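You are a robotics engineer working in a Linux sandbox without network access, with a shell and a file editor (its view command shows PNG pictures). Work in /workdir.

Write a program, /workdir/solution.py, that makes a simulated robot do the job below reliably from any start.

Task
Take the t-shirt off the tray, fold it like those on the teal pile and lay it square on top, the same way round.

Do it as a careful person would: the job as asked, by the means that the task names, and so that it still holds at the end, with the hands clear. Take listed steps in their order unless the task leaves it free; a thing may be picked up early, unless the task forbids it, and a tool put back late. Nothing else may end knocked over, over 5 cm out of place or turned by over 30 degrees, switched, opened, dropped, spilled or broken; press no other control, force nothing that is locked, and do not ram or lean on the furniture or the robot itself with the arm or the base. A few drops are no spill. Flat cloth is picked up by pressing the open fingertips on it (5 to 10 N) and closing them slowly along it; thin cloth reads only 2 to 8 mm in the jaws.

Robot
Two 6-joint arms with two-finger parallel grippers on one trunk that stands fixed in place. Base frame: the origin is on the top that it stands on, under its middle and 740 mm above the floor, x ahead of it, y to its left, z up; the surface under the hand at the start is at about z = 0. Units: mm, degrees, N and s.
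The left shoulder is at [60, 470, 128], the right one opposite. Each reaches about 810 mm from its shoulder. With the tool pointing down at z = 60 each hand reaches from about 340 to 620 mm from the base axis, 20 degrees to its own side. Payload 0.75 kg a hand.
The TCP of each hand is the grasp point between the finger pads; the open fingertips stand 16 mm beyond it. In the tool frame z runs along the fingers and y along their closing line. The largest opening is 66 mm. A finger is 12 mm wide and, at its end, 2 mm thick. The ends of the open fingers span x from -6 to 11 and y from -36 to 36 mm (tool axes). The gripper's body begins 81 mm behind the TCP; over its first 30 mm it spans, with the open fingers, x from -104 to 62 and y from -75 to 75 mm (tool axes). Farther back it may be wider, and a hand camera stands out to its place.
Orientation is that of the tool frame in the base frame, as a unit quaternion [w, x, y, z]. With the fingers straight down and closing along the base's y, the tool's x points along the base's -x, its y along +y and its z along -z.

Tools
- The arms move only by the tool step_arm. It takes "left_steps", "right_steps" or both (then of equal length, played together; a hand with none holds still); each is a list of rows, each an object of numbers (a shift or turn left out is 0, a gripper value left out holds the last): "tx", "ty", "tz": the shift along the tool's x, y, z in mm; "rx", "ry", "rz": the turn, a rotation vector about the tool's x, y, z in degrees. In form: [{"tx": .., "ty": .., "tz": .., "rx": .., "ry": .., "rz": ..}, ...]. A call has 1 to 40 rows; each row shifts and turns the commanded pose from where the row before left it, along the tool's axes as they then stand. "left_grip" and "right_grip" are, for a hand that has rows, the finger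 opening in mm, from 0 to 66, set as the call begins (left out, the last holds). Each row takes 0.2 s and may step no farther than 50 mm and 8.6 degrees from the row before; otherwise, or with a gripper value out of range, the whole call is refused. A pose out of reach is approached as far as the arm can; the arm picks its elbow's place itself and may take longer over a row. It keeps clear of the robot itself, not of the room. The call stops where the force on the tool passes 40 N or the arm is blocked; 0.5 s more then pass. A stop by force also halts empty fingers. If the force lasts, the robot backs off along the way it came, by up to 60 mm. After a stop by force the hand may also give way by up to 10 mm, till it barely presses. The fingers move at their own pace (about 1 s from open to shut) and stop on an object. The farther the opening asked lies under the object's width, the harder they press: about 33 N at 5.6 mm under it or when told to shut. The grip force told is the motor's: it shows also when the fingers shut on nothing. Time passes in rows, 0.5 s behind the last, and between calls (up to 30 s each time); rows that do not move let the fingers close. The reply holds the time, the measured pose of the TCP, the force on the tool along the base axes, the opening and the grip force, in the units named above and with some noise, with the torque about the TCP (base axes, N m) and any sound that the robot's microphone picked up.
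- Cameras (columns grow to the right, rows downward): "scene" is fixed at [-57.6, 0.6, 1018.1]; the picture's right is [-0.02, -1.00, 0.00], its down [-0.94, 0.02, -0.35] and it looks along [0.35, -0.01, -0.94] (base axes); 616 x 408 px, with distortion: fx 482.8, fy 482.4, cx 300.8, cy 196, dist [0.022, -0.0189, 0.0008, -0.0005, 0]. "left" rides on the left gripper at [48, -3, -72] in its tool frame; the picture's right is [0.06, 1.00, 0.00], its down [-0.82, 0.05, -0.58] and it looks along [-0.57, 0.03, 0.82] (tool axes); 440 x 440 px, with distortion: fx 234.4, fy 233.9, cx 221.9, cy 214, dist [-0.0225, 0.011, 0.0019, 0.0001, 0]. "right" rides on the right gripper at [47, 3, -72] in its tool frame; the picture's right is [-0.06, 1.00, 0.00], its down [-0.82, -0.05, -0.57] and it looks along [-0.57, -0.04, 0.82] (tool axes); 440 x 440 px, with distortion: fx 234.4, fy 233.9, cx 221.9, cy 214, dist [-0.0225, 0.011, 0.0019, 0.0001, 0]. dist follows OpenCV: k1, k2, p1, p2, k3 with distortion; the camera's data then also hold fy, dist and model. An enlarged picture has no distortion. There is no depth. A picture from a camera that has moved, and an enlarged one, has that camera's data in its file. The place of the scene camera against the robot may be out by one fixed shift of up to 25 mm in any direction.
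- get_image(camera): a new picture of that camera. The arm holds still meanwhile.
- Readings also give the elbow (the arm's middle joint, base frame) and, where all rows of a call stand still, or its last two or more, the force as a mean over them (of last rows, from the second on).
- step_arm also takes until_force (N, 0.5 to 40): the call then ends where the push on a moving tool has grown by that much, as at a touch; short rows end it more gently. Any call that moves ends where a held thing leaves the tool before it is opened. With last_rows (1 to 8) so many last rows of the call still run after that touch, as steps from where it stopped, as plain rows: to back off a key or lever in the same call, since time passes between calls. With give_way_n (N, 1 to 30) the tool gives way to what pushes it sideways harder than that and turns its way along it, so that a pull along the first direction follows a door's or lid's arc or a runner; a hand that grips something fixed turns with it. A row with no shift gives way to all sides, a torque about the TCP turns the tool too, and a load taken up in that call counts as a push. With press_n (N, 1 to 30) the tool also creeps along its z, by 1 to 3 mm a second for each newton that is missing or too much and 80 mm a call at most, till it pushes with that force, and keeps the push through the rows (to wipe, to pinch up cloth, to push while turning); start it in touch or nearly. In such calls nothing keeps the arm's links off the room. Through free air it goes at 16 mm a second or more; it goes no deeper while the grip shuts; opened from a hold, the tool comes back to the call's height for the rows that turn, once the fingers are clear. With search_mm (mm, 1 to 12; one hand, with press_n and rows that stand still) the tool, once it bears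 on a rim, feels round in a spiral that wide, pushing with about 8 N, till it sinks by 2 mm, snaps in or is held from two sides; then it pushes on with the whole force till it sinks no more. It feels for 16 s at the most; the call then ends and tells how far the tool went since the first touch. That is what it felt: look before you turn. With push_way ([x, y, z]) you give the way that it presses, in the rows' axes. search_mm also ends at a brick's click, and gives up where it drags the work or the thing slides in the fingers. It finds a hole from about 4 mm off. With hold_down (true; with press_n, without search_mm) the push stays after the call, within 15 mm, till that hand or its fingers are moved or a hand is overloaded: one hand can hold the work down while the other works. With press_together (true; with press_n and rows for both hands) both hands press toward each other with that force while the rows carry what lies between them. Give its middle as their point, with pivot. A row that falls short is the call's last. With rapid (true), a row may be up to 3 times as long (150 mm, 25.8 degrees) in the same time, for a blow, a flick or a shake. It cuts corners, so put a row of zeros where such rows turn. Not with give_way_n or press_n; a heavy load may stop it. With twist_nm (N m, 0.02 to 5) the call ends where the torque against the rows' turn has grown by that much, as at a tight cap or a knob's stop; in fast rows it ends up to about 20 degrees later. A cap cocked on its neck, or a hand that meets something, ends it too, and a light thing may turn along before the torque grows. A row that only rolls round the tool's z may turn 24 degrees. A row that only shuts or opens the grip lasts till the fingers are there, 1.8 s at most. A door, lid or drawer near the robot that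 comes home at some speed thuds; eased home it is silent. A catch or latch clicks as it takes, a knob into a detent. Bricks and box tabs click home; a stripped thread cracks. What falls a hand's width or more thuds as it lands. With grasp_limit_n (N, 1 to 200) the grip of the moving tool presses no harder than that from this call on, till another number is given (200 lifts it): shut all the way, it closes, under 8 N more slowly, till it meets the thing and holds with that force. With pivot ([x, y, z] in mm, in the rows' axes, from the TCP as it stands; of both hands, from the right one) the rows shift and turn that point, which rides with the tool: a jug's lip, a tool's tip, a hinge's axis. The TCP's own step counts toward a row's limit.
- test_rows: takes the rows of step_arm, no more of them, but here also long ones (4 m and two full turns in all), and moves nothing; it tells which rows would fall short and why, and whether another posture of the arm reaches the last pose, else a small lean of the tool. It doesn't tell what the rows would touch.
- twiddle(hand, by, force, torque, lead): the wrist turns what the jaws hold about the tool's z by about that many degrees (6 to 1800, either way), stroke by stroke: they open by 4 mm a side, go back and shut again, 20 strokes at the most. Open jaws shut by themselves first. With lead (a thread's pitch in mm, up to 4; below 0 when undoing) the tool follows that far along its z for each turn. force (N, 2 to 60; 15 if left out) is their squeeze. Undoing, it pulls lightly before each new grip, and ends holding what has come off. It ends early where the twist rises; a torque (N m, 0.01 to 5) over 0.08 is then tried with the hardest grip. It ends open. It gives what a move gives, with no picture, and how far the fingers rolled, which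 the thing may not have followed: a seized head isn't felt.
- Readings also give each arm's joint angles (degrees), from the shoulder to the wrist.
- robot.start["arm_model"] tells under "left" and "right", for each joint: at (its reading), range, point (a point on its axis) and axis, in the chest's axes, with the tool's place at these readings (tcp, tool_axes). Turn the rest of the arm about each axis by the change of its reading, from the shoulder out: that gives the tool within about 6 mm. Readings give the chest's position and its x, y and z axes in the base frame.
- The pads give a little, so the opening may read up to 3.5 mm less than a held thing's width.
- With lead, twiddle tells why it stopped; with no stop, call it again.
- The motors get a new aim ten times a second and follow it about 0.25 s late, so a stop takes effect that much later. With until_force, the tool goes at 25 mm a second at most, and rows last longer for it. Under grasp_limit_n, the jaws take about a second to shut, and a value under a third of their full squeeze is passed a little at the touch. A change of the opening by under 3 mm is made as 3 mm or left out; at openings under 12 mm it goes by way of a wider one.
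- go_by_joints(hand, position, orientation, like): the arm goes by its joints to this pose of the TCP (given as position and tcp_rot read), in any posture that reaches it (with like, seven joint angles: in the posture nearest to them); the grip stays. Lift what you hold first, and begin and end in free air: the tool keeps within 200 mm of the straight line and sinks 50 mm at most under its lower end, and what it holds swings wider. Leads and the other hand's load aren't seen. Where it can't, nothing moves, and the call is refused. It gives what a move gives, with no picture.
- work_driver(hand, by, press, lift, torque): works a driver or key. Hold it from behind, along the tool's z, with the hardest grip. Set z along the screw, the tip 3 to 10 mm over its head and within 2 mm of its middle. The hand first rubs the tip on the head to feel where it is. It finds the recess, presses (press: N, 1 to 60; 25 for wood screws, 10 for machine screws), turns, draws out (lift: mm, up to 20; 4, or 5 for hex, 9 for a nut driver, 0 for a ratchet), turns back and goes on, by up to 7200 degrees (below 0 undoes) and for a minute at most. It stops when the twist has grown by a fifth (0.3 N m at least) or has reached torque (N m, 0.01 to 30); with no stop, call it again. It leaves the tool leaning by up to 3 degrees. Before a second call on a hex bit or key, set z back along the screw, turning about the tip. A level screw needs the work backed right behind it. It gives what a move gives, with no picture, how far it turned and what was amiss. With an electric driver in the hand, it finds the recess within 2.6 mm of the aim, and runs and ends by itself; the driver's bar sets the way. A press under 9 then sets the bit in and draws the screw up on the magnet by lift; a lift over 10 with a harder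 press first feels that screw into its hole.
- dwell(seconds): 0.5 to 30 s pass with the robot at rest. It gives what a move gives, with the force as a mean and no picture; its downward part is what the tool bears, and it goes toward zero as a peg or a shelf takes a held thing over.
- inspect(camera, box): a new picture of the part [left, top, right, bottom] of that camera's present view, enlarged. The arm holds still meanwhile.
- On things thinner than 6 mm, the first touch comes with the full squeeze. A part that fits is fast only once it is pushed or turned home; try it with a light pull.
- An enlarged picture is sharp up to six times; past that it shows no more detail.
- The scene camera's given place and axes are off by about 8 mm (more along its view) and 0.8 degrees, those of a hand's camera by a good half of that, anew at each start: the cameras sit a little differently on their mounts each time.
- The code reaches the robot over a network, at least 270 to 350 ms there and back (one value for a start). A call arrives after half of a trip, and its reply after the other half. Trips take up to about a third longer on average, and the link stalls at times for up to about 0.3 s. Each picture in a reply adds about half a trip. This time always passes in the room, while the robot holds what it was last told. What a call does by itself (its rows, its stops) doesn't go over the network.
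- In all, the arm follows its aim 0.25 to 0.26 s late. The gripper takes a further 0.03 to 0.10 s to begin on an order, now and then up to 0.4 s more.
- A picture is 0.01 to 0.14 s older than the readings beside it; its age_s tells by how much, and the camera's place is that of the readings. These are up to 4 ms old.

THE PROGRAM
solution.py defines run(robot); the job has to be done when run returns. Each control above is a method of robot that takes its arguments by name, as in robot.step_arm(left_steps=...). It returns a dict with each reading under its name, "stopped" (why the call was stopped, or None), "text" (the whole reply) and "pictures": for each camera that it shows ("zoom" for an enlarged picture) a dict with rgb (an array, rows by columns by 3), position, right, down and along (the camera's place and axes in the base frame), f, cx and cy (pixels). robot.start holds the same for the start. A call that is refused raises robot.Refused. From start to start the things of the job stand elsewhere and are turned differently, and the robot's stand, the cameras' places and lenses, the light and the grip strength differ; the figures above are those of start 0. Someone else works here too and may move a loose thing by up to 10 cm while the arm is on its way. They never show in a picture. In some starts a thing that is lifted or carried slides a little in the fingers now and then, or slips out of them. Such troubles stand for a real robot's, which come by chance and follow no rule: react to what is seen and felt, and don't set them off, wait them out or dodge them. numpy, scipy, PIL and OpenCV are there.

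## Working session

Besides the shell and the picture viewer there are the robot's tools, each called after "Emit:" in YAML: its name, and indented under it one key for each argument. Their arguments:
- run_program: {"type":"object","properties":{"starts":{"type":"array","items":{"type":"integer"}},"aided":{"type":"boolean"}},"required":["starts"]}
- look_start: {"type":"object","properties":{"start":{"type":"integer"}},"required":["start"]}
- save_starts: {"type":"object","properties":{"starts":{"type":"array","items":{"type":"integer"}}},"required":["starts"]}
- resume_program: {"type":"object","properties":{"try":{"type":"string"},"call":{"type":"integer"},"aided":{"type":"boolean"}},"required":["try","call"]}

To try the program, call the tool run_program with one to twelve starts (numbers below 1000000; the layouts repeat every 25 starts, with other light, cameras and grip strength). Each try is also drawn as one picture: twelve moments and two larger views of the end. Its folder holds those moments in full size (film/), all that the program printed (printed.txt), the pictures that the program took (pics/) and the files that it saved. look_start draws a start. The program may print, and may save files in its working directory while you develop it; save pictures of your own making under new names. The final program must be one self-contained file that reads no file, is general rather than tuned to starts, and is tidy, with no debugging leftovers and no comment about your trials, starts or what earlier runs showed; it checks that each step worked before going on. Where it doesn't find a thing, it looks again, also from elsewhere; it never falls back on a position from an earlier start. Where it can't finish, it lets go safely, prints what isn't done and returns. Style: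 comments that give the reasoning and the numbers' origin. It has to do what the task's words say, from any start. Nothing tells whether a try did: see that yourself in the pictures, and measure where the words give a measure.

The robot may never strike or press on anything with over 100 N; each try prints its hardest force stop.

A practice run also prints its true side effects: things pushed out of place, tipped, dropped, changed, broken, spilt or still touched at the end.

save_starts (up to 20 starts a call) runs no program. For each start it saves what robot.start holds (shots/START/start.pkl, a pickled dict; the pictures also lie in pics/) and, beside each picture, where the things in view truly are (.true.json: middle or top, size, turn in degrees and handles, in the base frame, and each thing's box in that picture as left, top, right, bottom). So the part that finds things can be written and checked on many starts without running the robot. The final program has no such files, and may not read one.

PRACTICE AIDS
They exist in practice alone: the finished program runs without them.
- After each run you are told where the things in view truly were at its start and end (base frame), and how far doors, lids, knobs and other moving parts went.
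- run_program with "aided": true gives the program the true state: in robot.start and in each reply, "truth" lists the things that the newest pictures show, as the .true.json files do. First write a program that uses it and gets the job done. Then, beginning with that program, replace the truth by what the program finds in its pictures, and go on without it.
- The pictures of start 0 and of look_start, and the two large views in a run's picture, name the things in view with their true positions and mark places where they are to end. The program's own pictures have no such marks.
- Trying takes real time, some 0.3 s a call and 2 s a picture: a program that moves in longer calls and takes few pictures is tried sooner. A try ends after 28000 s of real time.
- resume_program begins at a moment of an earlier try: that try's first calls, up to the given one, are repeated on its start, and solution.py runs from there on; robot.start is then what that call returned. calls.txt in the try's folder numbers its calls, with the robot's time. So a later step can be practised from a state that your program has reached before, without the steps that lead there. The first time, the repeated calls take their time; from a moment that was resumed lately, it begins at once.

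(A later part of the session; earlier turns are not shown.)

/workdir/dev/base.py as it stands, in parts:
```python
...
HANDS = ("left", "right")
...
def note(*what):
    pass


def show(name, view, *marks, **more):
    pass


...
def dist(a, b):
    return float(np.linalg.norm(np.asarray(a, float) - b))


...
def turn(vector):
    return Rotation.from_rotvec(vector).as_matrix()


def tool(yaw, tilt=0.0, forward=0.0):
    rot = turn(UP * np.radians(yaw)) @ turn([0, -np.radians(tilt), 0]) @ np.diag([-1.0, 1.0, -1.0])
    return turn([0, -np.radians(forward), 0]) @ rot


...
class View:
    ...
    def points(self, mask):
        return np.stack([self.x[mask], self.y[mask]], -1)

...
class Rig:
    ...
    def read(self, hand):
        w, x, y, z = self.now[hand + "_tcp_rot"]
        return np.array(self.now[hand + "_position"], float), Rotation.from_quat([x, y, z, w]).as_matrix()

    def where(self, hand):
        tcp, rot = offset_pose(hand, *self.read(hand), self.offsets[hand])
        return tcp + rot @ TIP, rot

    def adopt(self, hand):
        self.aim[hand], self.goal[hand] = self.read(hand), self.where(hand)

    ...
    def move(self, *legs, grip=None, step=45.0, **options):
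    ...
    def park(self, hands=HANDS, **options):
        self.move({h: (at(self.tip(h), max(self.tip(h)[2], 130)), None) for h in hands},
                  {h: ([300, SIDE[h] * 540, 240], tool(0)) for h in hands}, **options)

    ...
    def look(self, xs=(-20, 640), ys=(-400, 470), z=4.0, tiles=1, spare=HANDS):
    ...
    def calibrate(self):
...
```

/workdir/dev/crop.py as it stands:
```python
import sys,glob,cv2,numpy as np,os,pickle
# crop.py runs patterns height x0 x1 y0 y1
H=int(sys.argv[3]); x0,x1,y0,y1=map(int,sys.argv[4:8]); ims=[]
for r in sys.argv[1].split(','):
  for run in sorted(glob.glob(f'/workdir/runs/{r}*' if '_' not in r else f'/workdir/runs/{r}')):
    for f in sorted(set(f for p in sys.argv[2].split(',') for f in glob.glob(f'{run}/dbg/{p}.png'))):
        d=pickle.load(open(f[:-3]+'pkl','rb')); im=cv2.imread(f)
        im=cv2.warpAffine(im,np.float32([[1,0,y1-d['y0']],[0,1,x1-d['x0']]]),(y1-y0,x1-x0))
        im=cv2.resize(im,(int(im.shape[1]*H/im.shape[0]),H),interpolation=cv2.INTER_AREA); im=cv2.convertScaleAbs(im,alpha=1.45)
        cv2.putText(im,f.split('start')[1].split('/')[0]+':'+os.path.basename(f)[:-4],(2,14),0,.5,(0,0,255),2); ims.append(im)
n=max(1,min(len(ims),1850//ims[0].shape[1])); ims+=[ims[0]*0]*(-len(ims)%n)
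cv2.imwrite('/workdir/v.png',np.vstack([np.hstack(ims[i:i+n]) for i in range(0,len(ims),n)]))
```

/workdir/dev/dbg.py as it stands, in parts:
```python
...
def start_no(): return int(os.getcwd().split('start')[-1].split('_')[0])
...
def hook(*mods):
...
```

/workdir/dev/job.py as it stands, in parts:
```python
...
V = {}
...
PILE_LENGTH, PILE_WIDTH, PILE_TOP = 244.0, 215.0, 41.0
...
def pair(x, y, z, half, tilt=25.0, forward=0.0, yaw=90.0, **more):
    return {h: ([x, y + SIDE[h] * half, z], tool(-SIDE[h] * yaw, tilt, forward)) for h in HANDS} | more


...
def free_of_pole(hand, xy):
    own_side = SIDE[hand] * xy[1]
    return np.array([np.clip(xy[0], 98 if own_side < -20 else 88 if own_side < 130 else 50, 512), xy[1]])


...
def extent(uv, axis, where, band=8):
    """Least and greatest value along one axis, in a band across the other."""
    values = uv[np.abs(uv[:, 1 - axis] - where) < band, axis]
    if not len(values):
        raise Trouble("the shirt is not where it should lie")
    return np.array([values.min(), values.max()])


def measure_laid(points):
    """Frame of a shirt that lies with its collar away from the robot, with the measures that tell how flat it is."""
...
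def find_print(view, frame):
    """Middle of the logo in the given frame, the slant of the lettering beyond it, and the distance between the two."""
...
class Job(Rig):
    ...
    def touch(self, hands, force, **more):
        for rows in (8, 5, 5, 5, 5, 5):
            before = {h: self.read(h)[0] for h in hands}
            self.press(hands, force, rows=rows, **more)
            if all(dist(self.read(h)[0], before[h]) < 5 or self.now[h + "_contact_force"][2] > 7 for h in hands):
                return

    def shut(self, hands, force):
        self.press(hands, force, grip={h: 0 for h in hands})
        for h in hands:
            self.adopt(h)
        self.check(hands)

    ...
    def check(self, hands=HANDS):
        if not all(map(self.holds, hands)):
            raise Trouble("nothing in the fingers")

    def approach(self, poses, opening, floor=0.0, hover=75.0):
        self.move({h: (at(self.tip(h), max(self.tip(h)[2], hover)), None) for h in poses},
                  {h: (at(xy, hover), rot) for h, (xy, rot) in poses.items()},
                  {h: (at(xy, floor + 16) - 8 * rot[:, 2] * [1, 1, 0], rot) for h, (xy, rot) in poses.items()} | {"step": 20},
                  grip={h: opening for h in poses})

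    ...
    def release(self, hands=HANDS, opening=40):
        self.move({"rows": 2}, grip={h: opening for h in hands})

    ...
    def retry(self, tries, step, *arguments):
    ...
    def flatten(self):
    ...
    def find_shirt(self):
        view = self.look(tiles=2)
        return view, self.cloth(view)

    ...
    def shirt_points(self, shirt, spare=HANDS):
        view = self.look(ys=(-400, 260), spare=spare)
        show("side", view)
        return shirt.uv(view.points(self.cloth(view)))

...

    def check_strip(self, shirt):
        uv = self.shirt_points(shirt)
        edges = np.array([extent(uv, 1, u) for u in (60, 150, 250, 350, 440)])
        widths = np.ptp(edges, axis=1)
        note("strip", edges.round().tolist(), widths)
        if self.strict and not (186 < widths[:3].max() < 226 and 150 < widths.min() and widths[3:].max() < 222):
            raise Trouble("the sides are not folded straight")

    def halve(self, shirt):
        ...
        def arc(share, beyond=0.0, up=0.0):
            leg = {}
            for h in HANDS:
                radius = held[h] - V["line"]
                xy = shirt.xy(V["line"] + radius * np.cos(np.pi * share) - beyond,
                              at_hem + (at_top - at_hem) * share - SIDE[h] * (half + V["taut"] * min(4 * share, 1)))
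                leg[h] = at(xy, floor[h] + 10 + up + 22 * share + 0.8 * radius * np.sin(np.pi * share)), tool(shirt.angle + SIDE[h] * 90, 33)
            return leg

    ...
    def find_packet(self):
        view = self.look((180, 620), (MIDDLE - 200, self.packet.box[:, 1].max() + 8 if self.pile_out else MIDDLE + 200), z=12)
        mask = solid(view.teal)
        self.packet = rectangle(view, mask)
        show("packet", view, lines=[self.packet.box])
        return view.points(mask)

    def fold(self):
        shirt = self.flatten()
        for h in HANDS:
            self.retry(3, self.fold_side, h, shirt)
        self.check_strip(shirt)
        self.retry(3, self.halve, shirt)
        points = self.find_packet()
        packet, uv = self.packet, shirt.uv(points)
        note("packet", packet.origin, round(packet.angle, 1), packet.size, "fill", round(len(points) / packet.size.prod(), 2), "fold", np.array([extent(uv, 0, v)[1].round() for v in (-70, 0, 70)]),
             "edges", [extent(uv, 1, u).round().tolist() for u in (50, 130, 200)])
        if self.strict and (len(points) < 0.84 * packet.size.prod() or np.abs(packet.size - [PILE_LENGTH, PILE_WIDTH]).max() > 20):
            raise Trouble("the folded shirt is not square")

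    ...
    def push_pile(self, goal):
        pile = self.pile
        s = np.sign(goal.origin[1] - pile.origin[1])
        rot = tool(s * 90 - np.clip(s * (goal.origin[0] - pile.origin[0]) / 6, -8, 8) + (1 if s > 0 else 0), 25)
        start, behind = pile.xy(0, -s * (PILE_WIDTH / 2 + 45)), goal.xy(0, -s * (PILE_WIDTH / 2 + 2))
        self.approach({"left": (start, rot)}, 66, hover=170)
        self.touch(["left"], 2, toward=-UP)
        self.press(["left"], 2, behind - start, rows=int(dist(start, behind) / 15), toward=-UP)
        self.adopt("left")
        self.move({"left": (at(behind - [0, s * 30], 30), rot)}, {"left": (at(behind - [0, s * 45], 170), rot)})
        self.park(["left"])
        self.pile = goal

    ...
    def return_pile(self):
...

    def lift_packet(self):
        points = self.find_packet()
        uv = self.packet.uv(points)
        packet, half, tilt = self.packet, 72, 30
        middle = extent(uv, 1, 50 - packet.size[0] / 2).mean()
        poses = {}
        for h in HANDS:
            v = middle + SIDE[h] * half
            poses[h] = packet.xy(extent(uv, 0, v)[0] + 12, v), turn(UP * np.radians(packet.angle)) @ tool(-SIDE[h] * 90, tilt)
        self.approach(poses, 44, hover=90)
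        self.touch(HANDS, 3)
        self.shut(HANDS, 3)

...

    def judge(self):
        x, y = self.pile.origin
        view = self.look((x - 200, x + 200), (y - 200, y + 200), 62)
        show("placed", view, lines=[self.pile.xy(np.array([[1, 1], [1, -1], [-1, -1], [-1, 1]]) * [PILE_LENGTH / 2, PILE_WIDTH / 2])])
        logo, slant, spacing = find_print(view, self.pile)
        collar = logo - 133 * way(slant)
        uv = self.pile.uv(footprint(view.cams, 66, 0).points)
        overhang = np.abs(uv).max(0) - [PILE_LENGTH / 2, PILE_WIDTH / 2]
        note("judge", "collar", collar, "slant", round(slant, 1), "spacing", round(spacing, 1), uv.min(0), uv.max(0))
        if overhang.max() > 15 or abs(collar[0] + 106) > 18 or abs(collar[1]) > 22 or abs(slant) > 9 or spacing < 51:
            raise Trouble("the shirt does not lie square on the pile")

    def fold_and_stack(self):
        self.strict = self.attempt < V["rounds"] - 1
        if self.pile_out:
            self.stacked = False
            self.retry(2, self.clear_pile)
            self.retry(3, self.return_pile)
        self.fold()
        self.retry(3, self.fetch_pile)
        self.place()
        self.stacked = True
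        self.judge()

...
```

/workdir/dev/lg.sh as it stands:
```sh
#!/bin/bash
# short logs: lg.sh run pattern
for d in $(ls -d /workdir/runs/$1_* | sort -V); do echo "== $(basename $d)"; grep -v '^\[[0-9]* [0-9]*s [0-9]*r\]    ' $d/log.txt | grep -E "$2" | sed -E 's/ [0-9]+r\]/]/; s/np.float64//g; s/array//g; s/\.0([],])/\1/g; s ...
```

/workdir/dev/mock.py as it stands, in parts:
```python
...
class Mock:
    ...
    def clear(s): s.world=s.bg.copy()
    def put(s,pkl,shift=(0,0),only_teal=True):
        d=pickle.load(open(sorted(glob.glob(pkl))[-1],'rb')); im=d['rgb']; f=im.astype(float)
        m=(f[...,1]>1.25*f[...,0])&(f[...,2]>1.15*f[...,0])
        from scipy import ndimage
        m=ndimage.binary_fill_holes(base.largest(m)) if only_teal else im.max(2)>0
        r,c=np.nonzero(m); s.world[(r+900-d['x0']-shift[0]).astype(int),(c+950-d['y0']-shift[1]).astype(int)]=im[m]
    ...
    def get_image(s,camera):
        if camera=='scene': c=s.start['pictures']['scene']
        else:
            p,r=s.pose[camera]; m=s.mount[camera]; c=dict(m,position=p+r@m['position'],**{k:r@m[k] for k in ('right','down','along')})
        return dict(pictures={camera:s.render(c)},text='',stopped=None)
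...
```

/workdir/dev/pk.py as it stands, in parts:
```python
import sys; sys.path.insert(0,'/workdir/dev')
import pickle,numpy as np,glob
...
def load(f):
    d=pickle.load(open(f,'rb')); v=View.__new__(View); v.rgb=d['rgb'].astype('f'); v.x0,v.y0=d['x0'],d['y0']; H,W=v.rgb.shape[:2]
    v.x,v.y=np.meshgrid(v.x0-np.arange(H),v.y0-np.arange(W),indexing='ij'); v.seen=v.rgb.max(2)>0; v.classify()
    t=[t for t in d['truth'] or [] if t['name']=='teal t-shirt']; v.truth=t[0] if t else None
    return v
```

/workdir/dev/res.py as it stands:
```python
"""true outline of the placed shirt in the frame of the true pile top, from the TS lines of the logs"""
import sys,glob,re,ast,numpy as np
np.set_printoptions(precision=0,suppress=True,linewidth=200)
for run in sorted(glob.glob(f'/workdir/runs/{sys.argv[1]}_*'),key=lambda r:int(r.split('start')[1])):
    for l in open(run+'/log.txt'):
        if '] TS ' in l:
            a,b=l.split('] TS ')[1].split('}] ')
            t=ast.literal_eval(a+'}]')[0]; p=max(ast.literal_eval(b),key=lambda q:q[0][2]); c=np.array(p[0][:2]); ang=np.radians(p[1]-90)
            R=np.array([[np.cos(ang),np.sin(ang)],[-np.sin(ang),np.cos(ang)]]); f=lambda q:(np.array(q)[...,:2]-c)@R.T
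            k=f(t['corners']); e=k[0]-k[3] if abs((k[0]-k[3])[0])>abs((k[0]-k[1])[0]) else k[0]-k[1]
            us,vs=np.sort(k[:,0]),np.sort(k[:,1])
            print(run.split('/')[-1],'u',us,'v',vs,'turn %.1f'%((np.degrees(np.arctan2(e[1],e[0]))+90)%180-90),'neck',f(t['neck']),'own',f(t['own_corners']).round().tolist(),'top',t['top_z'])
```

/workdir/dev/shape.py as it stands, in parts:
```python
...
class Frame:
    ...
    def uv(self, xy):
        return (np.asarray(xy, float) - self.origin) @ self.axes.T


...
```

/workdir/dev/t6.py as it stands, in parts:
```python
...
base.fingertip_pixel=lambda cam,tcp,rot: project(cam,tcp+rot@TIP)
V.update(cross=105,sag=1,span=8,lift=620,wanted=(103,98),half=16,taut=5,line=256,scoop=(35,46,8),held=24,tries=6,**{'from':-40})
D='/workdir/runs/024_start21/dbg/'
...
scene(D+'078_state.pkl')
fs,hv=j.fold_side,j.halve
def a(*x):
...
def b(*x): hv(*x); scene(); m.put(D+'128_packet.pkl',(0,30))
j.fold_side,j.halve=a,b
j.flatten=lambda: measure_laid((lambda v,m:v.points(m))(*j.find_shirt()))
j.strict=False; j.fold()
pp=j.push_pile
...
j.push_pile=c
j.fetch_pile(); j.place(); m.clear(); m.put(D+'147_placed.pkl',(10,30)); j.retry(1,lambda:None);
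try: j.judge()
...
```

View /workdir/v.png

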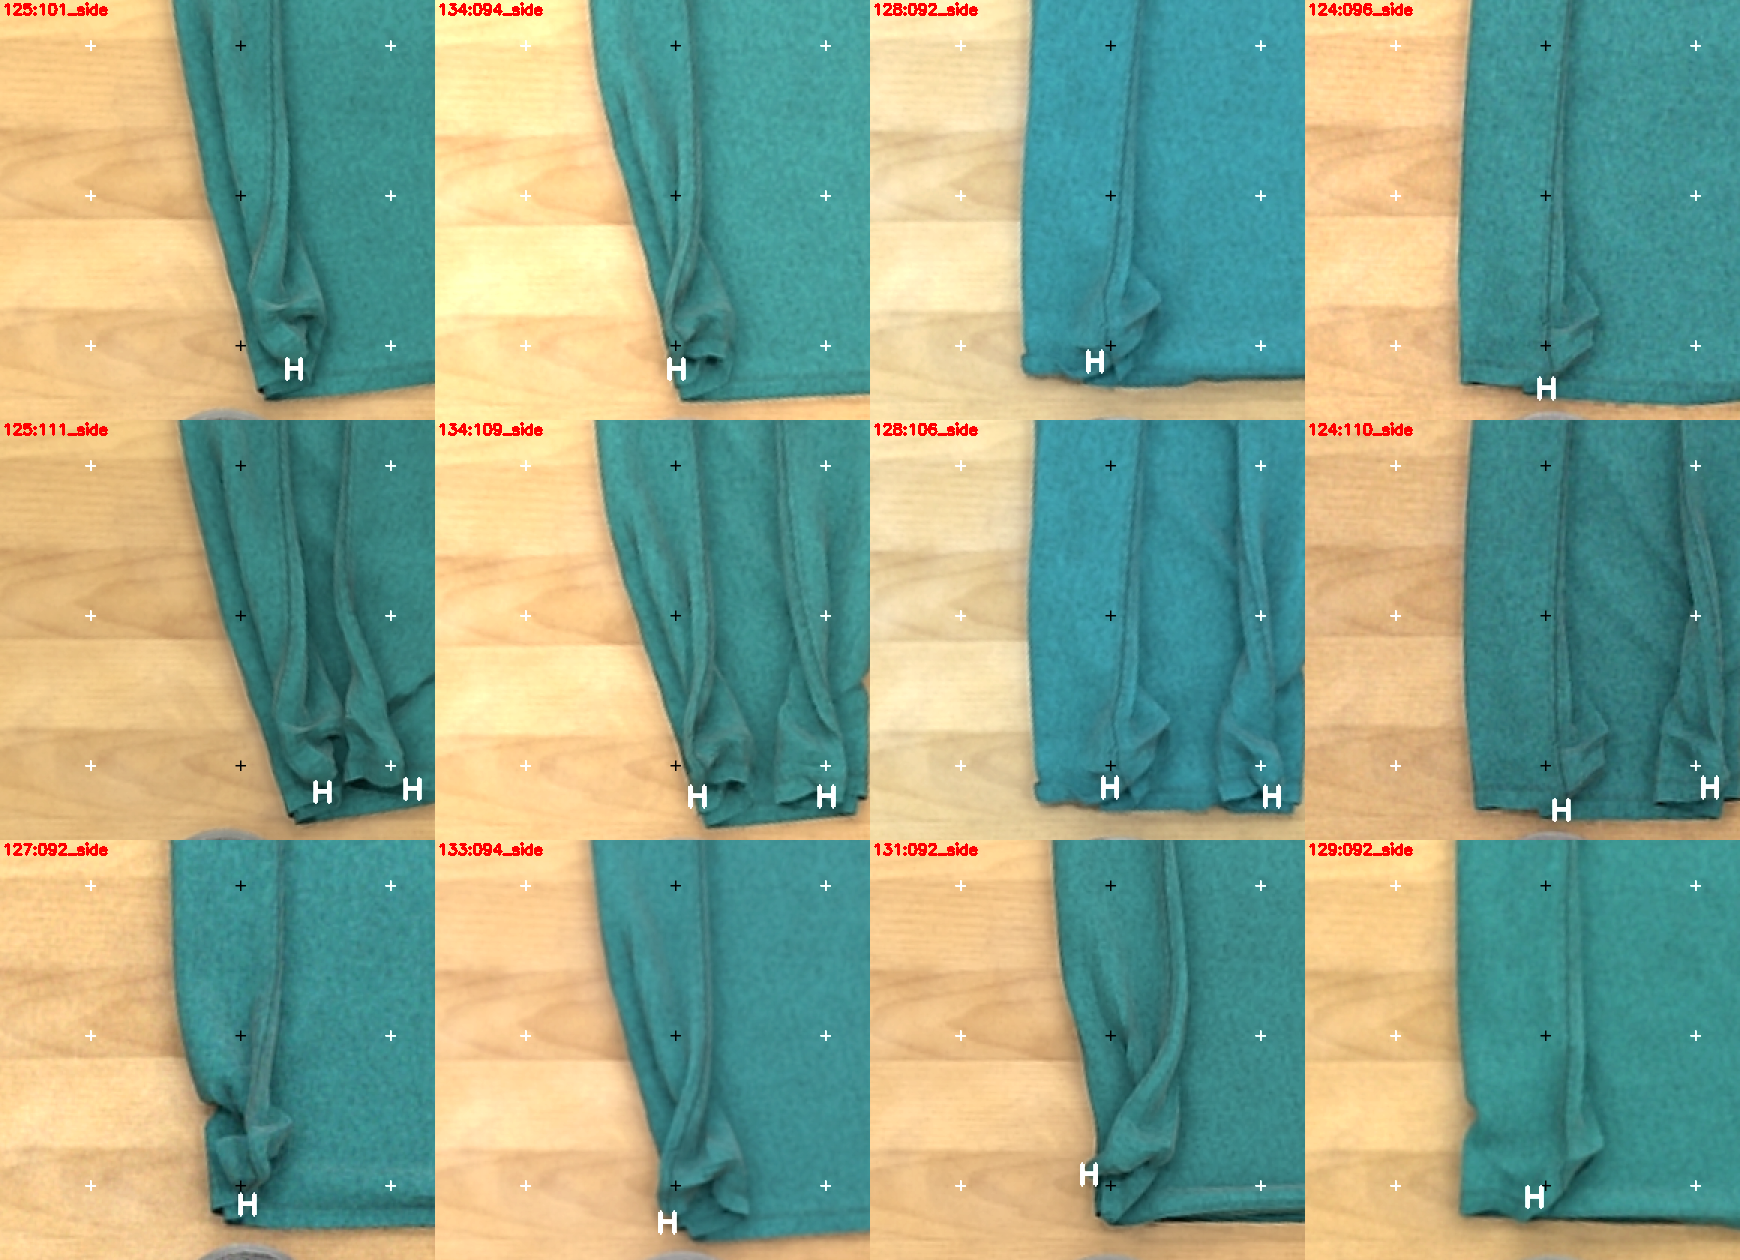

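```bash
cd /workdir; cat > dev/t9.py <<'E'
import sys,glob,re,numpy as np
sys.path.insert(0,'/workdir/dev')
from job import *
num=lambda s:[float(x) for x in re.findall(r'-?\d+\.?\d*',s)]
for run in sorted(glob.glob(f'/workdir/runs/{sys.argv[1]}_*')):
    L=open(run+'/log.txt').read().split('\n'); rows=[]
    for i,l in enumerate(L):
        if '] laid' in l: n=num(l.split('laid')[1]); sh=Frame(n[:2],n[2])
        if '] side ' in l:
            own=l.split('side ')[1].split()[0]; n=num(l.split('side ')[1].replace('float64','')); s=SIDE[own]; c=OTHER[own][0]
            got=[]
            for m in L[i+1:i+12]:
                g=re.search(r' '+c+r' \[([^\]]*)\] F\[([^\]]*)\] g([\d.]+)/',m)
                if g and float(g[3])<20: got.append((num(g[1]),num(g[2]),float(g[3])))
                if len(got)==2: break
            if len(got)<2: continue
            p=sh.uv(got[0][0][:2])*[1,-s]; e=sh.uv(got[1][0][:2])*[1,-s]
            rows.append((own,f'edge {n[3]+12:.0f} depth {n[3]+12-p[1]:.0f} from hem {n[2]+26-p[0]:.0f} z {got[0][0][2]:.0f} Fy {got[0][1][1]:.0f} gap {got[0][2]} {got[1][2]} end v {e[1]:.0f} z {got[1][0][2]:.0f}'))
        if '] strip' in l:
            n=num(l.split('strip')[1])
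            for own,t in rows: print(own,run[-3:],t,'->',[abs(n[k+(own=='right')]) for k in (4,6,8)])
            rows=[]
E
python3 dev/t9.py 032 | sort -s -k1,1; echo; python3 dev/t9.py 031 | sort -s -k1,1; echo; python3 dev/t9.py 030 | sort -s -k1,1; grep -n -A32 'def fold_side' dev/job_030.py | cut -c1-170
```

```text
left 124 edge 174 depth 15 from hem 22 z 10 Fy -5 gap 2.0 2.0 end v 45 z 28 -> [108.0, 107.0, 100.0]
left 125 edge 179 depth 18 from hem 28 z 22 Fy 8 gap 3.3 3.0 end v 38 z 44 -> [86.0, 66.0, 39.0]
left 126 edge 176 depth 13 from hem 26 z 3 Fy -10 gap 1.9 1.9 end v 45 z 28 -> [107.0, 105.0, 97.0]
left 126 edge 174 depth 11 from hem 26 z 3 Fy -8 gap 2.7 2.4 end v 47 z 27 -> [102.0, 101.0, 94.0]
left 127 edge 177 depth 15 from hem 24 z 12 Fy -3 gap 5.3 2.7 end v 42 z 39 -> [99.0, 91.0, 67.0]
left 128 edge 178 depth 16 from hem 24 z 12 Fy -5 gap 3.3 1.9 end v 42 z 37 -> [104.0, 107.0, 102.0]
left 128 edge 175 depth 14 from hem 26 z 12 Fy -2 gap 1.9 1.9 end v 45 z 35 -> [101.0, 100.0, 96.0]
left 129 edge 178 depth 14 from hem 25 z 11 Fy -6 gap 2.0 2.0 end v 43 z 37 -> [109.0, 109.0, 104.0]
left 130 edge 173 depth 15 from hem 26 z 12 Fy -4 gap 3.9 2.0 end v 47 z 37 -> [102.0, 102.0, 97.0]
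left 131 edge 176 depth 15 from hem 27 z 15 Fy -8 gap 4.8 4.6 end v 43 z 38 -> [89.0, 78.0, 60.0]
left 131 edge 175 depth 16 from hem 24 z 15 Fy 7 gap 3.6 1.9 end v 43 z 38 -> [90.0, 92.0, 83.0]
left 132 edge 176 depth 11 from hem 32 z 4 Fy -5 gap 1.6 1.2 end v 45 z 29 -> [102.0, 102.0, 100.0]
left 133 edge 174 depth 11 from hem 24 z 3 Fy -5 gap 3.8 3.8 end v 47 z 33 -> [98.0, 84.0, 59.0]
left 134 edge 171 depth 12 from hem 25 z 9 Fy -7 gap 4.3 3.9 end v 49 z 29 -> [96.0, 78.0, 50.0]
left 135 edge 175 depth 11 from hem 26 z 3 Fy -8 gap 1.5 1.5 end v 45 z 30 -> [100.0, 97.0, 91.0]
right 124 edge 167 depth 10 from hem 20 z 11 Fy 13 gap 2.7 2.7 end v 50 z 23 -> [97.0, 87.0, 82.0]
right 125 edge 179 depth -0 from hem 25 z 5 Fy 14 gap 3.9 2.4 end v 37 z 31 -> [97.0, 92.0, 86.0]
right 126 edge 163 depth 8 from hem 24 z 9 Fy 10 gap 3.1 2.7 end v 53 z 21 -> [99.0, 92.0, 77.0]
right 126 edge 169 depth 6 from hem 23 z 9 Fy 4 gap 3.2 3.2 end v 47 z 22 -> [92.0, 81.0, 78.0]
right 127 edge 171 depth 10 from hem 23 z 13 Fy 12 gap 4.1 3.6 end v 47 z 34 -> [99.0, 94.0, 82.0]
right 128 edge 176 depth 6 from hem 25 z 11 Fy 7 gap 5.5 3.0 end v 42 z 28 -> [97.0, 85.0, 79.0]
right 128 edge 178 depth 4 from hem 27 z 12 Fy -10 gap 4.1 3.7 end v 37 z 28 -> [96.0, 88.0, 78.0]
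right 129 edge 167 depth 10 from hem 28 z 12 Fy 6 gap 3.3 3.3 end v 51 z 33 -> [90.0, 83.0, 74.0]
right 130 edge 171 depth 12 from hem 28 z 12 Fy 8 gap 3.9 3.5 end v 48 z 26 -> [97.0, 87.0, 83.0]
right 131 edge 173 depth 8 from hem 26 z 8 Fy 5 gap 3.4 3.2 end v 44 z 33 -> [100.0, 92.0, 83.0]
right 131 edge 172 depth 6 from hem 26 z 8 Fy 14 gap 3.0 1.9 end v 46 z 32 -> [108.0, 110.0, 112.0]
right 132 edge 171 depth 5 from hem 22 z 4 Fy 15 gap 3.7 3.7 end v 46 z 17 -> [97.0, 90.0, 82.0]
right 133 edge 164 depth 8 from hem 24 z 4 Fy 9 gap 4.6 3.0 end v 52 z 26 -> [99.0, 90.0, 72.0]
right 134 edge 173 depth 4 from hem 20 z 7 Fy 16 gap 2.7 2.7 end v 43 z 21 -> [94.0, 87.0, 77.0]
right 135 edge 171 depth 3 from hem 31 z 4 Fy 13 gap 4.6 4.4 end v 46 z 27 -> [96.0, 83.0, 70.0]

left 112 edge 178 depth 11 from hem 24 z 9 Fy -9 gap 4.8 2.5 end v 67 z 17 -> [100.0, 94.0, 61.0]
left 113 edge 176 depth 17 from hem 29 z 15 Fy -5 gap 1.7 2.0 end v 70 z 20 -> [99.0, 98.0, 87.0]
left 114 edge 179 depth 15 from hem 36 z 17 Fy 3 gap 6.5 3.1 end v 66 z 24 -> [103.0, 102.0, 79.0]
left 114 edge 177 depth 16 from hem 25 z 17 Fy -6 gap 5.1 3.1 end v 69 z 20 -> [101.0, 97.0, 88.0]
left 115 edge 178 depth 11 from hem 25 z 4 Fy -8 gap 2.2 2.0 end v 69 z 15 -> [108.0, 100.0, 84.0]
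left 116 edge 179 depth 15 from hem 25 z 13 Fy 6 gap 3.6 2.0 end v 67 z 24 -> [97.0, 94.0, 80.0]
left 117 edge 179 depth 15 from hem 28 z 10 Fy -8 gap 1.9 1.9 end v 67 z 19 -> [101.0, 96.0, 88.0]
left 117 edge 171 depth 14 from hem 29 z 10 Fy -9 gap 2.4 2.4 end v 75 z 18 -> [100.0, 95.0, 93.0]
left 118 edge 177 depth 12 from hem 25 z 10 Fy -5 gap 2.6 2.6 end v 68 z 16 -> [102.0, 91.0, 69.0]
left 119 edge 179 depth 11 from hem 27 z 8 Fy -7 gap 3.6 3.2 end v 68 z 18 -> [97.0, 92.0, 74.0]
left 120 edge 175 depth 14 from hem 25 z 5 Fy -8 gap 3.2 3.2 end v 73 z 17 -> [86.0, 86.0, 79.0]
left 120 edge 176 depth 12 from hem 26 z 5 Fy -7 gap 1.7 1.7 end v 69 z 14 -> [98.0, 95.0, 83.0]
left 121 edge 177 depth 14 from hem 28 z 12 Fy -7 gap 6.5 2.0 end v 71 z 21 -> [96.0, 88.0, 72.0]
left 121 edge 176 depth 14 from hem 24 z 11 Fy -9 gap 3.4 3.1 end v 69 z 20 -> [101.0, 96.0, 82.0]
left 122 edge 180 depth 14 from hem 28 z 10 Fy -7 gap 5.3 2.2 end v 67 z 20 -> [102.0, 99.0, 86.0]
left 123 edge 178 depth 13 from hem 26 z 6 Fy -7 gap 1.2 0.9 end v 68 z 12 -> [109.0, 107.0, 90.0]
right 112 edge 171 depth 7 from hem 26 z 12 Fy 13 gap 3.9 3.6 end v 74 z 13 -> [103.0, 86.0, 78.0]
right 113 edge 185 depth 4 from hem 26 z 11 Fy 13 gap 4.0 3.6 end v 60 z 14 -> [103.0, 96.0, 83.0]
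right 114 edge 185 depth 3 from hem 30 z 9 Fy 15 gap 2.7 2.7 end v 60 z 13 -> [99.0, 81.0, 49.0]
right 114 edge 174 depth 7 from hem 29 z 8 Fy 16 gap 4.4 4.1 end v 73 z 11 -> [107.0, 94.0, 79.0]
right 115 edge 170 depth 3 from hem 31 z 7 Fy -1 gap 5.8 2.8 end v 75 z 7 -> [83.0, 85.0, 97.0]
right 116 edge 188 depth 5 from hem 26 z 6 Fy -1 gap 4.0 4.0 end v 57 z 9 -> [105.0, 102.0, 92.0]
right 117 edge 174 depth 6 from hem 31 z 9 Fy 16 gap 2.9 2.6 end v 72 z 10 -> [100.0, 83.0, 90.0]
right 117 edge 178 depth 5 from hem 36 z 8 Fy 9 gap 2.6 2.4 end v 66 z 8 -> [103.0, 80.0, 87.0]
right 118 edge 172 depth 14 from hem 24 z 12 Fy 9 gap 5.0 4.6 end v 72 z 12 -> [106.0, 94.0, 94.0]
right 119 edge 184 depth -1 from hem 26 z 8 Fy 7 gap 4.9 2.6 end v 62 z 11 -> [106.0, 97.0, 76.0]
right 120 edge 171 depth 3 from hem 20 z 4 Fy 14 gap 5.1 4.0 end v 76 z 6 -> [112.0, 96.0, 77.0]
right 120 edge 180 depth -2 from hem 22 z 4 Fy 13 gap 6.8 3.2 end v 68 z 8 -> [109.0, 100.0, 85.0]
right 121 edge 187 depth 1 from hem 24 z 8 Fy 6 gap 3.1 3.1 end v 57 z 12 -> [102.0, 94.0, 77.0]
right 121 edge 177 depth 2 from hem 22 z 8 Fy 14 gap 3.7 3.7 end v 70 z 10 -> [104.0, 91.0, 86.0]
right 122 edge 175 depth 4 from hem 27 z 8 Fy 15 gap 3.1 3.1 end v 71 z 11 -> [91.0, 87.0, 77.0]
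right 123 edge 177 depth 11 from hem 37 z 14 Fy 12 gap 3.7 3.7 end v 69 z 15 -> [67.0, 75.0, 88.0]

393:    def fold_side(self, own, shirt):
394-        s, cross, deeper = SIDE[own], OTHER[own], 10 * self.attempt
395-        uv = self.shirt_points(shirt) * [1, -s]
396-        sleeve = uv[(uv[:, 0] > 60) & (uv[:, 0] < 170)]
397-        tip = sleeve[sleeve[:, 1] > sleeve[:, 1].max() - 20 - deeper].mean(0)
398-        end = extent(uv, 0, 140, 15)[1]
399-        held = {own: tip, cross: np.array([end - 26 - deeper, extent(uv, 1, end - 25)[1] - 10 - deeper / 2])}
400-        if tip[1] < 175 or held[cross][1] < 135:
401-            raise Trouble("the side of the shirt does not lie open")
402-        line = dict(zip((own, cross), V["lines"]))
403-        note("side", own, held)
404-        self.pinch({own: (shirt.xy(held[own] * [1, -s]), shirt.angle + 90), cross: (shirt.xy(held[cross] * [1, -s]), s * 115)}, opening=34, tilt=30)
405-        floor = {h: min(self.tip(h)[2], 12) for h in HANDS}
406-
407-        def arc(share, beyond=0.0):
408-            leg = {}
409-            for h, (u, v) in held.items():
410-                radius = v - line[h]
411-                xy = free_of_pole(h, shirt.xy(u, -s * (line[h] + radius * np.cos(np.pi * share) - beyond)))
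412-                z = floor[h] + 10 + 14 * share + 0.75 * radius * np.sin(np.pi * share)
413-                leg[h] = at(xy, z), tool(-s * 90, 30 * (1 - share)) if h == own else tool(s * (115 + 15 * share), 30)
414-            return leg
415-
416-        self.move(*[arc(share) for share in np.linspace(0, 1, 7)[1:]], step=25)
417-        self.release(opening=30)
418-        self.move({own: arc(1, 45)[own]}, step=15)
419-        self.park()
420-
421-    def halve(self, shirt):
422-        deeper = 10 * self.attempt
423-        uv = self.shirt_points(shirt)
424-        edges = np.array([extent(uv, 1, u) for u in (60, 150, 250, 350, 440)])
425-        note("strip", edges.round().tolist(), np.ptp(edges, axis=1))Traceback (most recent call last):
  File "/workdir/dev/t9.py", line 17, in <module>
    p=sh.uv(got[0][0][:2])*[1,-s]; e=sh.uv(got[1][0][:2])*[1,-s]
      ^^
NameError: name 'sh' is not defined. Did you mean: 's'?
```

```bash
cd /workdir; python3 - <<'E'
s=open('dev/job.py').read()
a=s.index("    def check_strip(self")
s=s[:a]+'''    def turn_in(self, hand, shirt, held, end, across=True):
        """Pinch the side at held (u, v) and carry it over to end; returns the way's last pose for any end."""
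        s = SIDE[hand]
        start = tool(shirt.angle + 180) if across else tool(-s * 90, 30)
        self.approach({hand: (free_of_pole(hand, shirt.xy(held * [1, -s])), start)}, 36)
        self.touch([hand], 5)
        self.shut([hand], 5)
        floor = min(self.tip(hand)[2], 12)

        def arc(share, end, up=0.0):
            xy = free_of_pole(hand, shirt.xy((held + (end - held) * (1 - np.cos(np.pi * share)) / 2) * [1, -s]))
            sag = np.clip((dist(xy, SHOULDER[hand][:2]) - 450) / 12, 4, 16)
            z = floor + sag + up + 8 + V["low"] * share + 0.375 * (held[1] - end[1]) * np.sin(np.pi * share)
            return {hand: (at(xy, z), turn([s * np.radians((V["roll"] if across else 30) * share), 0, 0]) @ start)}

        self.move(*[arc(share, end) for share in np.linspace(0, 1, 7)[1:]], step=25)
        return arc

    def fold_corner(self, hand, shirt):
        s, deeper = SIDE[hand], 6 * self.attempt
        uv = self.shirt_points(shirt) * [1, -s]
        u = extent(uv, 0, 140, 15)[1] - 16 - deeper
        edge = extent(uv, 1, u - 10)[1]
        note("corner", hand, round(u), round(edge))
        end = np.array([u + V["pull"], 2 * V["hem"] - edge + 35])
        arc = self.turn_in(hand, shirt, np.array([u, edge - 12 - deeper]), end)
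        self.release([hand], 24)
        self.move(arc(1, end - [0, 45], 3), step=15)
        self.park([hand])

    def fold_sleeve(self, hand, shirt):
        s, deeper = SIDE[hand], 8 * self.attempt
        uv = self.shirt_points(shirt) * [1, -s]
        sleeve = uv[(uv[:, 0] > 60) & (uv[:, 0] < 170)]
        held = sleeve[sleeve[:, 1] > sleeve[:, 1].max() - 20 - deeper].mean(0)
        note("sleeve", hand, held)
        end = np.array([held[0], 2 * V["top"] - held[1]])
        arc = self.turn_in(hand, shirt, held, end, V["across"])
        us = np.arange(150, 251, 20)
        for _ in range(3):
            uv = self.shirt_points(shirt, spare=()) * [1, -s]
            edges = np.array([extent(uv, 1, u, 3)[1] for u in us])
            excess = np.polyval(np.polyfit(us, edges, 1), 110) - 103
            note("excess", edges.round(), round(excess), end)
            if excess < 3:
                break
            end[1] = max(end[1] - min(1.8 * excess, 30), -50)
            self.move(arc(1, end), step=15)
        self.release([hand], 30)
        self.move(arc(1, end - [0, 40], 20), step=15)
        self.park([hand])

'''+s[a:]
s=s.replace('''        for h in HANDS:
            self.retry(3, self.fold_side, h, shirt)
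''','''        for h in HANDS:
            for step in V["order"]:
                self.retry(3, getattr(self, "fold_" + step), h, shirt)
''')
s=s.replace("98 if own_side < -20 else 88","98 if own_side < 10 else 88")
s=s.replace("+ (1 if s > 0 else 0), 25)","+ (3 if s > 0 else 0), 12)")
a=s.index("    def lift_packet"); b=s.index("    def judge")
s=s[:a]+'''    def lift_packet(self, shirt):
        uv = shirt.uv(self.find_packet())
        middle = extent(uv, 1, extent(uv, 0, 0)[1] - 40).mean()
        across = {h: middle - SIDE[h] * 72 for h in HANDS}
        self.approach({h: (shirt.xy(extent(uv, 0, v)[1] - 12, v), tool(shirt.angle + SIDE[h] * 90, 30)) for h, v in across.items()}, 44, hover=90)
        self.touch(HANDS, 3)
        self.shut(HANDS, 3)

    def view_pile(self, name, spare=HANDS):
        x, y = self.pile.origin
        view = self.look((x - 200, x + 200), (y - 200, y + 200), 62, spare=spare)
        show(name, view, lines=[self.pile.xy(np.array([[1, 1], [1, -1], [-1, -1], [-1, 1]]) * [PILE_LENGTH / 2, PILE_WIDTH / 2])])
        return view

    def place(self, shirt):
        half, tilt = 74, 30
        self.retry(2, self.lift_packet, shirt)
        x, y = (self.tip("left") + self.tip("right"))[:2] / 2
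        self.move(pair(x + 15, y, 90, half, tilt), pair(x + 70, y, 210, half, tilt), pair(x + 70, y, 340, half, tilt), step=30)
        self.check()
        length = PILE_LENGTH - V["held"]
        lane = Frame(self.pile.xy(length - PILE_LENGTH / 2, 0), self.pile.angle + V["bias"])
        sag = {h: 0.0 for h in HANDS}

        def over(d, height):
            return {h: (at(lane.xy(d - length, SIDE[h] * half), PILE_TOP + height + sag[h]),
                        tool(lane.angle - SIDE[h] * 90, tilt + (8 if h == "right" else 0))) for h in HANDS}

        way_down = (V["from"], length - 4), (20, length - 49), (75, length - 94), (140, 68), (length - 25, 36), (length, 25)
        self.move(over(V["from"], length + 90), over(V["from"], length + 45), {"rows": 2}, step=25)
        self.check()
        sag = {h: np.clip(self.tip(h)[2] - self.where(h)[0][2], 0, 30) for h in HANDS}
        for again in (True, True, False):
            self.move(*[over(*point) for point in way_down], step=15)
            self.check()
            logo, slant, _ = find_print(self.view_pile("held", ()), self.pile)
            collar = logo - 133 * way(slant)
            note("held", logo, round(slant, 1), collar, round(lane.angle - self.pile.angle, 1))
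            if not again or abs(collar[1]) < V["near"]:
                break
            self.move(*[over(*point) for point in way_down[-2::-1]], over(V["from"], length + 45), step=20)
            lane = Frame(lane.origin, lane.angle + np.clip(np.degrees(collar[1] / length), -7, 7))
            self.move(over(V["from"], length + 45), {"rows": 2})
        self.release(opening=34)
        self.move(over(length + 40, 28), over(length + 40, 85), step=15)
        self.park()

'''+s[b:]
a=s.index("        x, y = self.pile.origin",s.index("    def judge")); b=s.index("        logo, slant, spacing = find_print")
s=s[:a]+'        view = self.view_pile("placed")\n'+s[b:]
s=s.replace('''    def fold(self):
        shirt = self.flatten()
''','''    def fold(self, shirt):
''').replace('''        self.fold()
        self.retry(3, self.fetch_pile)
        self.place()''','''        shirt = self.flatten()
        self.fold(shirt)
        self.retry(3, self.fetch_pile)
        self.place(shirt)''')
open('dev/job.py','w').write(s)
t=open('dev/t6.py').read()
t=t.replace("V.update(cross=105","V.update(order=('corner','sleeve'),low=10,roll=20,pull=0,hem=92,top=125,across=True,bias=3,near=8,cross=105")
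t=t.replace("fs,hv=j.fold_side,j.halve","fs,hv=j.fold_sleeve,j.halve").replace("j.fold_side,j.halve=a,b","j.fold_sleeve,j.halve=a,b").replace("j.fold()","sh=j.flatten(); j.fold(sh)").replace("j.place();","vp=j.view_pile; j.view_pile=lambda *a:(m.clear(),m.put(D+'147_placed.pkl',(10,30)),vp(*a))[-1]; j.place(sh);")
open('dev/t6.py','w').write(t)
E
cd dev; python3 t6.py 21 | tail -3;  grep -v '^\[[0-9]* [0-9]*s [0-9]*r\]    ' /tmp/mock_start21/log.txt | grep -E 'corner (l|r)|sleeve |held|TROUB' | cut -c1-160; python3 -c "
from job import *
for s in (1,-1): print(s,(turn([s*np.radians(30),0,0])@tool(0))[:,2],(turn([s*np.radians(30),0,0])@tool(-s*90,30))[:,2])"
```

```text
sleeves
hem
the shirt does not lie square on the pile
[181 140s 20r] corner left 475 179
[189 147s 20r] sleeve left [ 95.7 211.4]
[203 157s 22r] corner right 464 176
[211 164s 22r] sleeve right [ 98.9 220. ]
[256 196s 30r] held [-11.9  -4.6] -0.3 [-144.9   -3.8] 3.0
1 [ 0.         0.5       -0.8660254] [ 1.11022302e-16  7.43708407e-18 -1.00000000e+00]
-1 [ 0.        -0.5       -0.8660254] [ 1.11022302e-16 -7.43708407e-18 -1.00000000e+00]
```

```bash
cd /workdir; cat > dev/V.json <<'E'
{"order":["corner","sleeve"],"low":10,"roll":20,"pull":0,"hem":92,"top":125,"across":true,"bias":3,"near":8,"half":21,"taut":6,"line":270,"held":24,"from":-25,"tries":6,"rounds":5,"stop":"packet"}
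E
cat > solution.py <<'E'
import os,sys,traceback,json,glob,pickle; sys.path.insert(0,'/workdir/dev')
import base,shape,job,dbg
from job import *
dbg.hook(base,shape,job)
def run(robot):
    try: go(robot)
    except Exception: dbg.note(traceback.format_exc()[-700:])
def go(robot):
    V.update(json.load(open('/workdir/dev/V.json'))); k=dbg.start_no()
    robot.start.setdefault('pictures',{})
    if 'scene' not in robot.start['pictures']: robot.start['pictures']['scene']=robot.get_image(camera='scene')['pictures']['scene']
    if 'left_position' not in robot.start:
        robot.start.update({a:b for a,b in robot.dwell(seconds=0.5).items() if a!='pictures'})
    j=Job(robot); dbg.note(V); j.attempt=0; j.strict=False
    f=f'/workdir/dev/cal_{k}.pkl'
    if os.path.exists(f):
        j.scene_error,j.offsets=pickle.load(open(f,'rb'))
        for h in HANDS: j.adopt(h)
    else:
        j.calibrate(); pickle.dump((j.scene_error,j.offsets),open(f,'wb'))
    j.pile=Frame([321,583],0)
    view,mask=j.find_shirt(); shirt=measure_laid(view.points(mask))
    if V['stop']=='strip':
        j.halve=lambda *a:1/0
        j.retry=lambda n,f,*a:f(*a)
    j.fold(shirt)
    if V['stop']=='packet': return
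    j.retry(3,j.fetch_pile); j.place(shirt); j.stacked=True
    try: j.judge()
    except Trouble as e: dbg.note(e)
    dbg.note('TS',[t for t in j.truth if t['name']=='teal t-shirt'],[(t['centre'],t['yaw']) for t in j.truth if 'folded' in t['name']])
    j.attempt=0; j.return_pile()
E
sed -n '79,84p' runs/032_start128/calls.txt; sed -i 's/"stop":"packet"/"stop":"end"/' dev/V.json
```

```text
79 196.5 s step_arm
80 200.5 s step_arm
81 200.8 s inspect
82 201.3 s inspect
83 202.1 s inspect
84 207.5 s step_arm
```

Emit:
resume_program:
  try: "032_start128"
  call: 80
  aided: true

```text
start 128: the program ran to its end; ended at 472 s after 114 calls; force stops 0; side effects: none; picture: runs/033_start128/film.png
truly, at the start (base frame, mm): teal t-shirt middle [271.0, -178.0, 32.0], its own corners (two of the hem, then the upper outer ends) [[347.0, -262.0, 6.0], [294.0, -122.0, 5.0], [288.0, -141.0, 24.0], [274.0, -267.0, 5.0]], the middle of its top edge [215.0, -134.0, 9.0], 21% lying open; folded teal t-shirt middle [321.0, 583.0, 31.0], turned 91.0 degrees; folded teal t-shirt middle [313.0, 578.0, 10.0], turned 89.0 degrees; laundry tray middle [268.0, -178.0, 11.0], turned 69.0 degrees
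truly, at the end (base frame, mm): teal t-shirt middle [334.0, 600.0, 50.0], its own corners (two of the hem, then the upper outer ends) [[250.0, 478.0, 27.0], [225.0, 684.0, 45.0], [281.0, 663.0, 56.0], [322.0, 604.0, 50.0]], the middle of its top edge [209.0, 600.0, 43.0], 33% lying open; folded teal t-shirt middle [320.0, 584.0, 31.0], turned 89.0 degrees; folded teal t-shirt middle [312.0, 578.0, 10.0], turned 89.0 degrees; laundry tray middle [355.0, -488.0, 11.0], turned 88.0 degrees
```

```bash
cd /workdir; dev/lg.sh 033 'TROUBLE|corner|sleeve|excess|strip|packet|judge|held|Error|laid|footpr' 190; python3 dev/res.py 033; python3 dev/crop.py 033 '*side,*packet,*held,*placed' 380 40 590 -290 320
```

```text
== 033_start128
[0 200s] {'order': ['corner', 'sleeve'], 'low': 10, 'roll': 20, 'pull': 0, 'hem': 92, 'top': 125, 'across': True, 'bias': 3, 'near': 8, 'half': 21, 'taut': 6, 'line': 270, 'held': 24, 'from'
[28 247s] laid [565.8 -57.7] 179.0 [477.3 482. 485.4] 352 236 2
[29 247s] corner left 462 178
[37 269s] sleeve left [140.6 212. ]
[42 282s] excess [ 3. 8. 94. 109. 109. 111.] -141 [140.6 38. ]
[46 290s] corner right 476 169
[54 310s] sleeve right [162.3 247.9]
[59 324s] excess [ 93. 109. 129. 130. 131. 130.] -15 [162.3 2.1]
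[63 332s] strip [[-99, 124], [-105, 129], [-106, 131], [-101, 133], [-93, 113]] [223. 234.3 237. 234. 206. ]
[73 362s] packet [428.4 -72.7] -2.6 [246.6 260.6] fill 0.8 fold [251. 260. 259.] edges [[-99, 124], [-111, 138], [-112, 145]]
[81 377s] footprint [316.9 583.3] -0.4 [233.1 213.7]
[88 399s] footprint [314.9 198.7] 0.8 [236.5 211.7]
[96 428s] held [20.8 14. ] 4.8 [-111.7 2.9] 3.0
[100 438s] footprint [316.6 198.6] 1.7 [249.4 260.1]
[100 438s] judge collar [-105.9 4.5] slant 3.8 spacing 59.3 [-124. -129.9] [127.4 130.1]
[100 438s] TS [{'name': 'teal t-shirt', 'centre': [327, 208, 50], 'corners': [[433, 82, 48], [429, 319, 62], [206, 313, 49], [234, 75, 39]], 'top_z': 76, 'own_corners': [[247, 85, 29], [213,
[113 472s] footprint [320.6 594.1] -0.5 [240. 257.3]
033_start128 u [-104.  -84.  115.  119.] v [-117. -117.  120.  122.] turn 0.0 neck [-112.   10.] own [[-71.0, -108.0], [-98.0, 94.0], [-41.0, 74.0], [1.0, 17.0]] top 76.0
```

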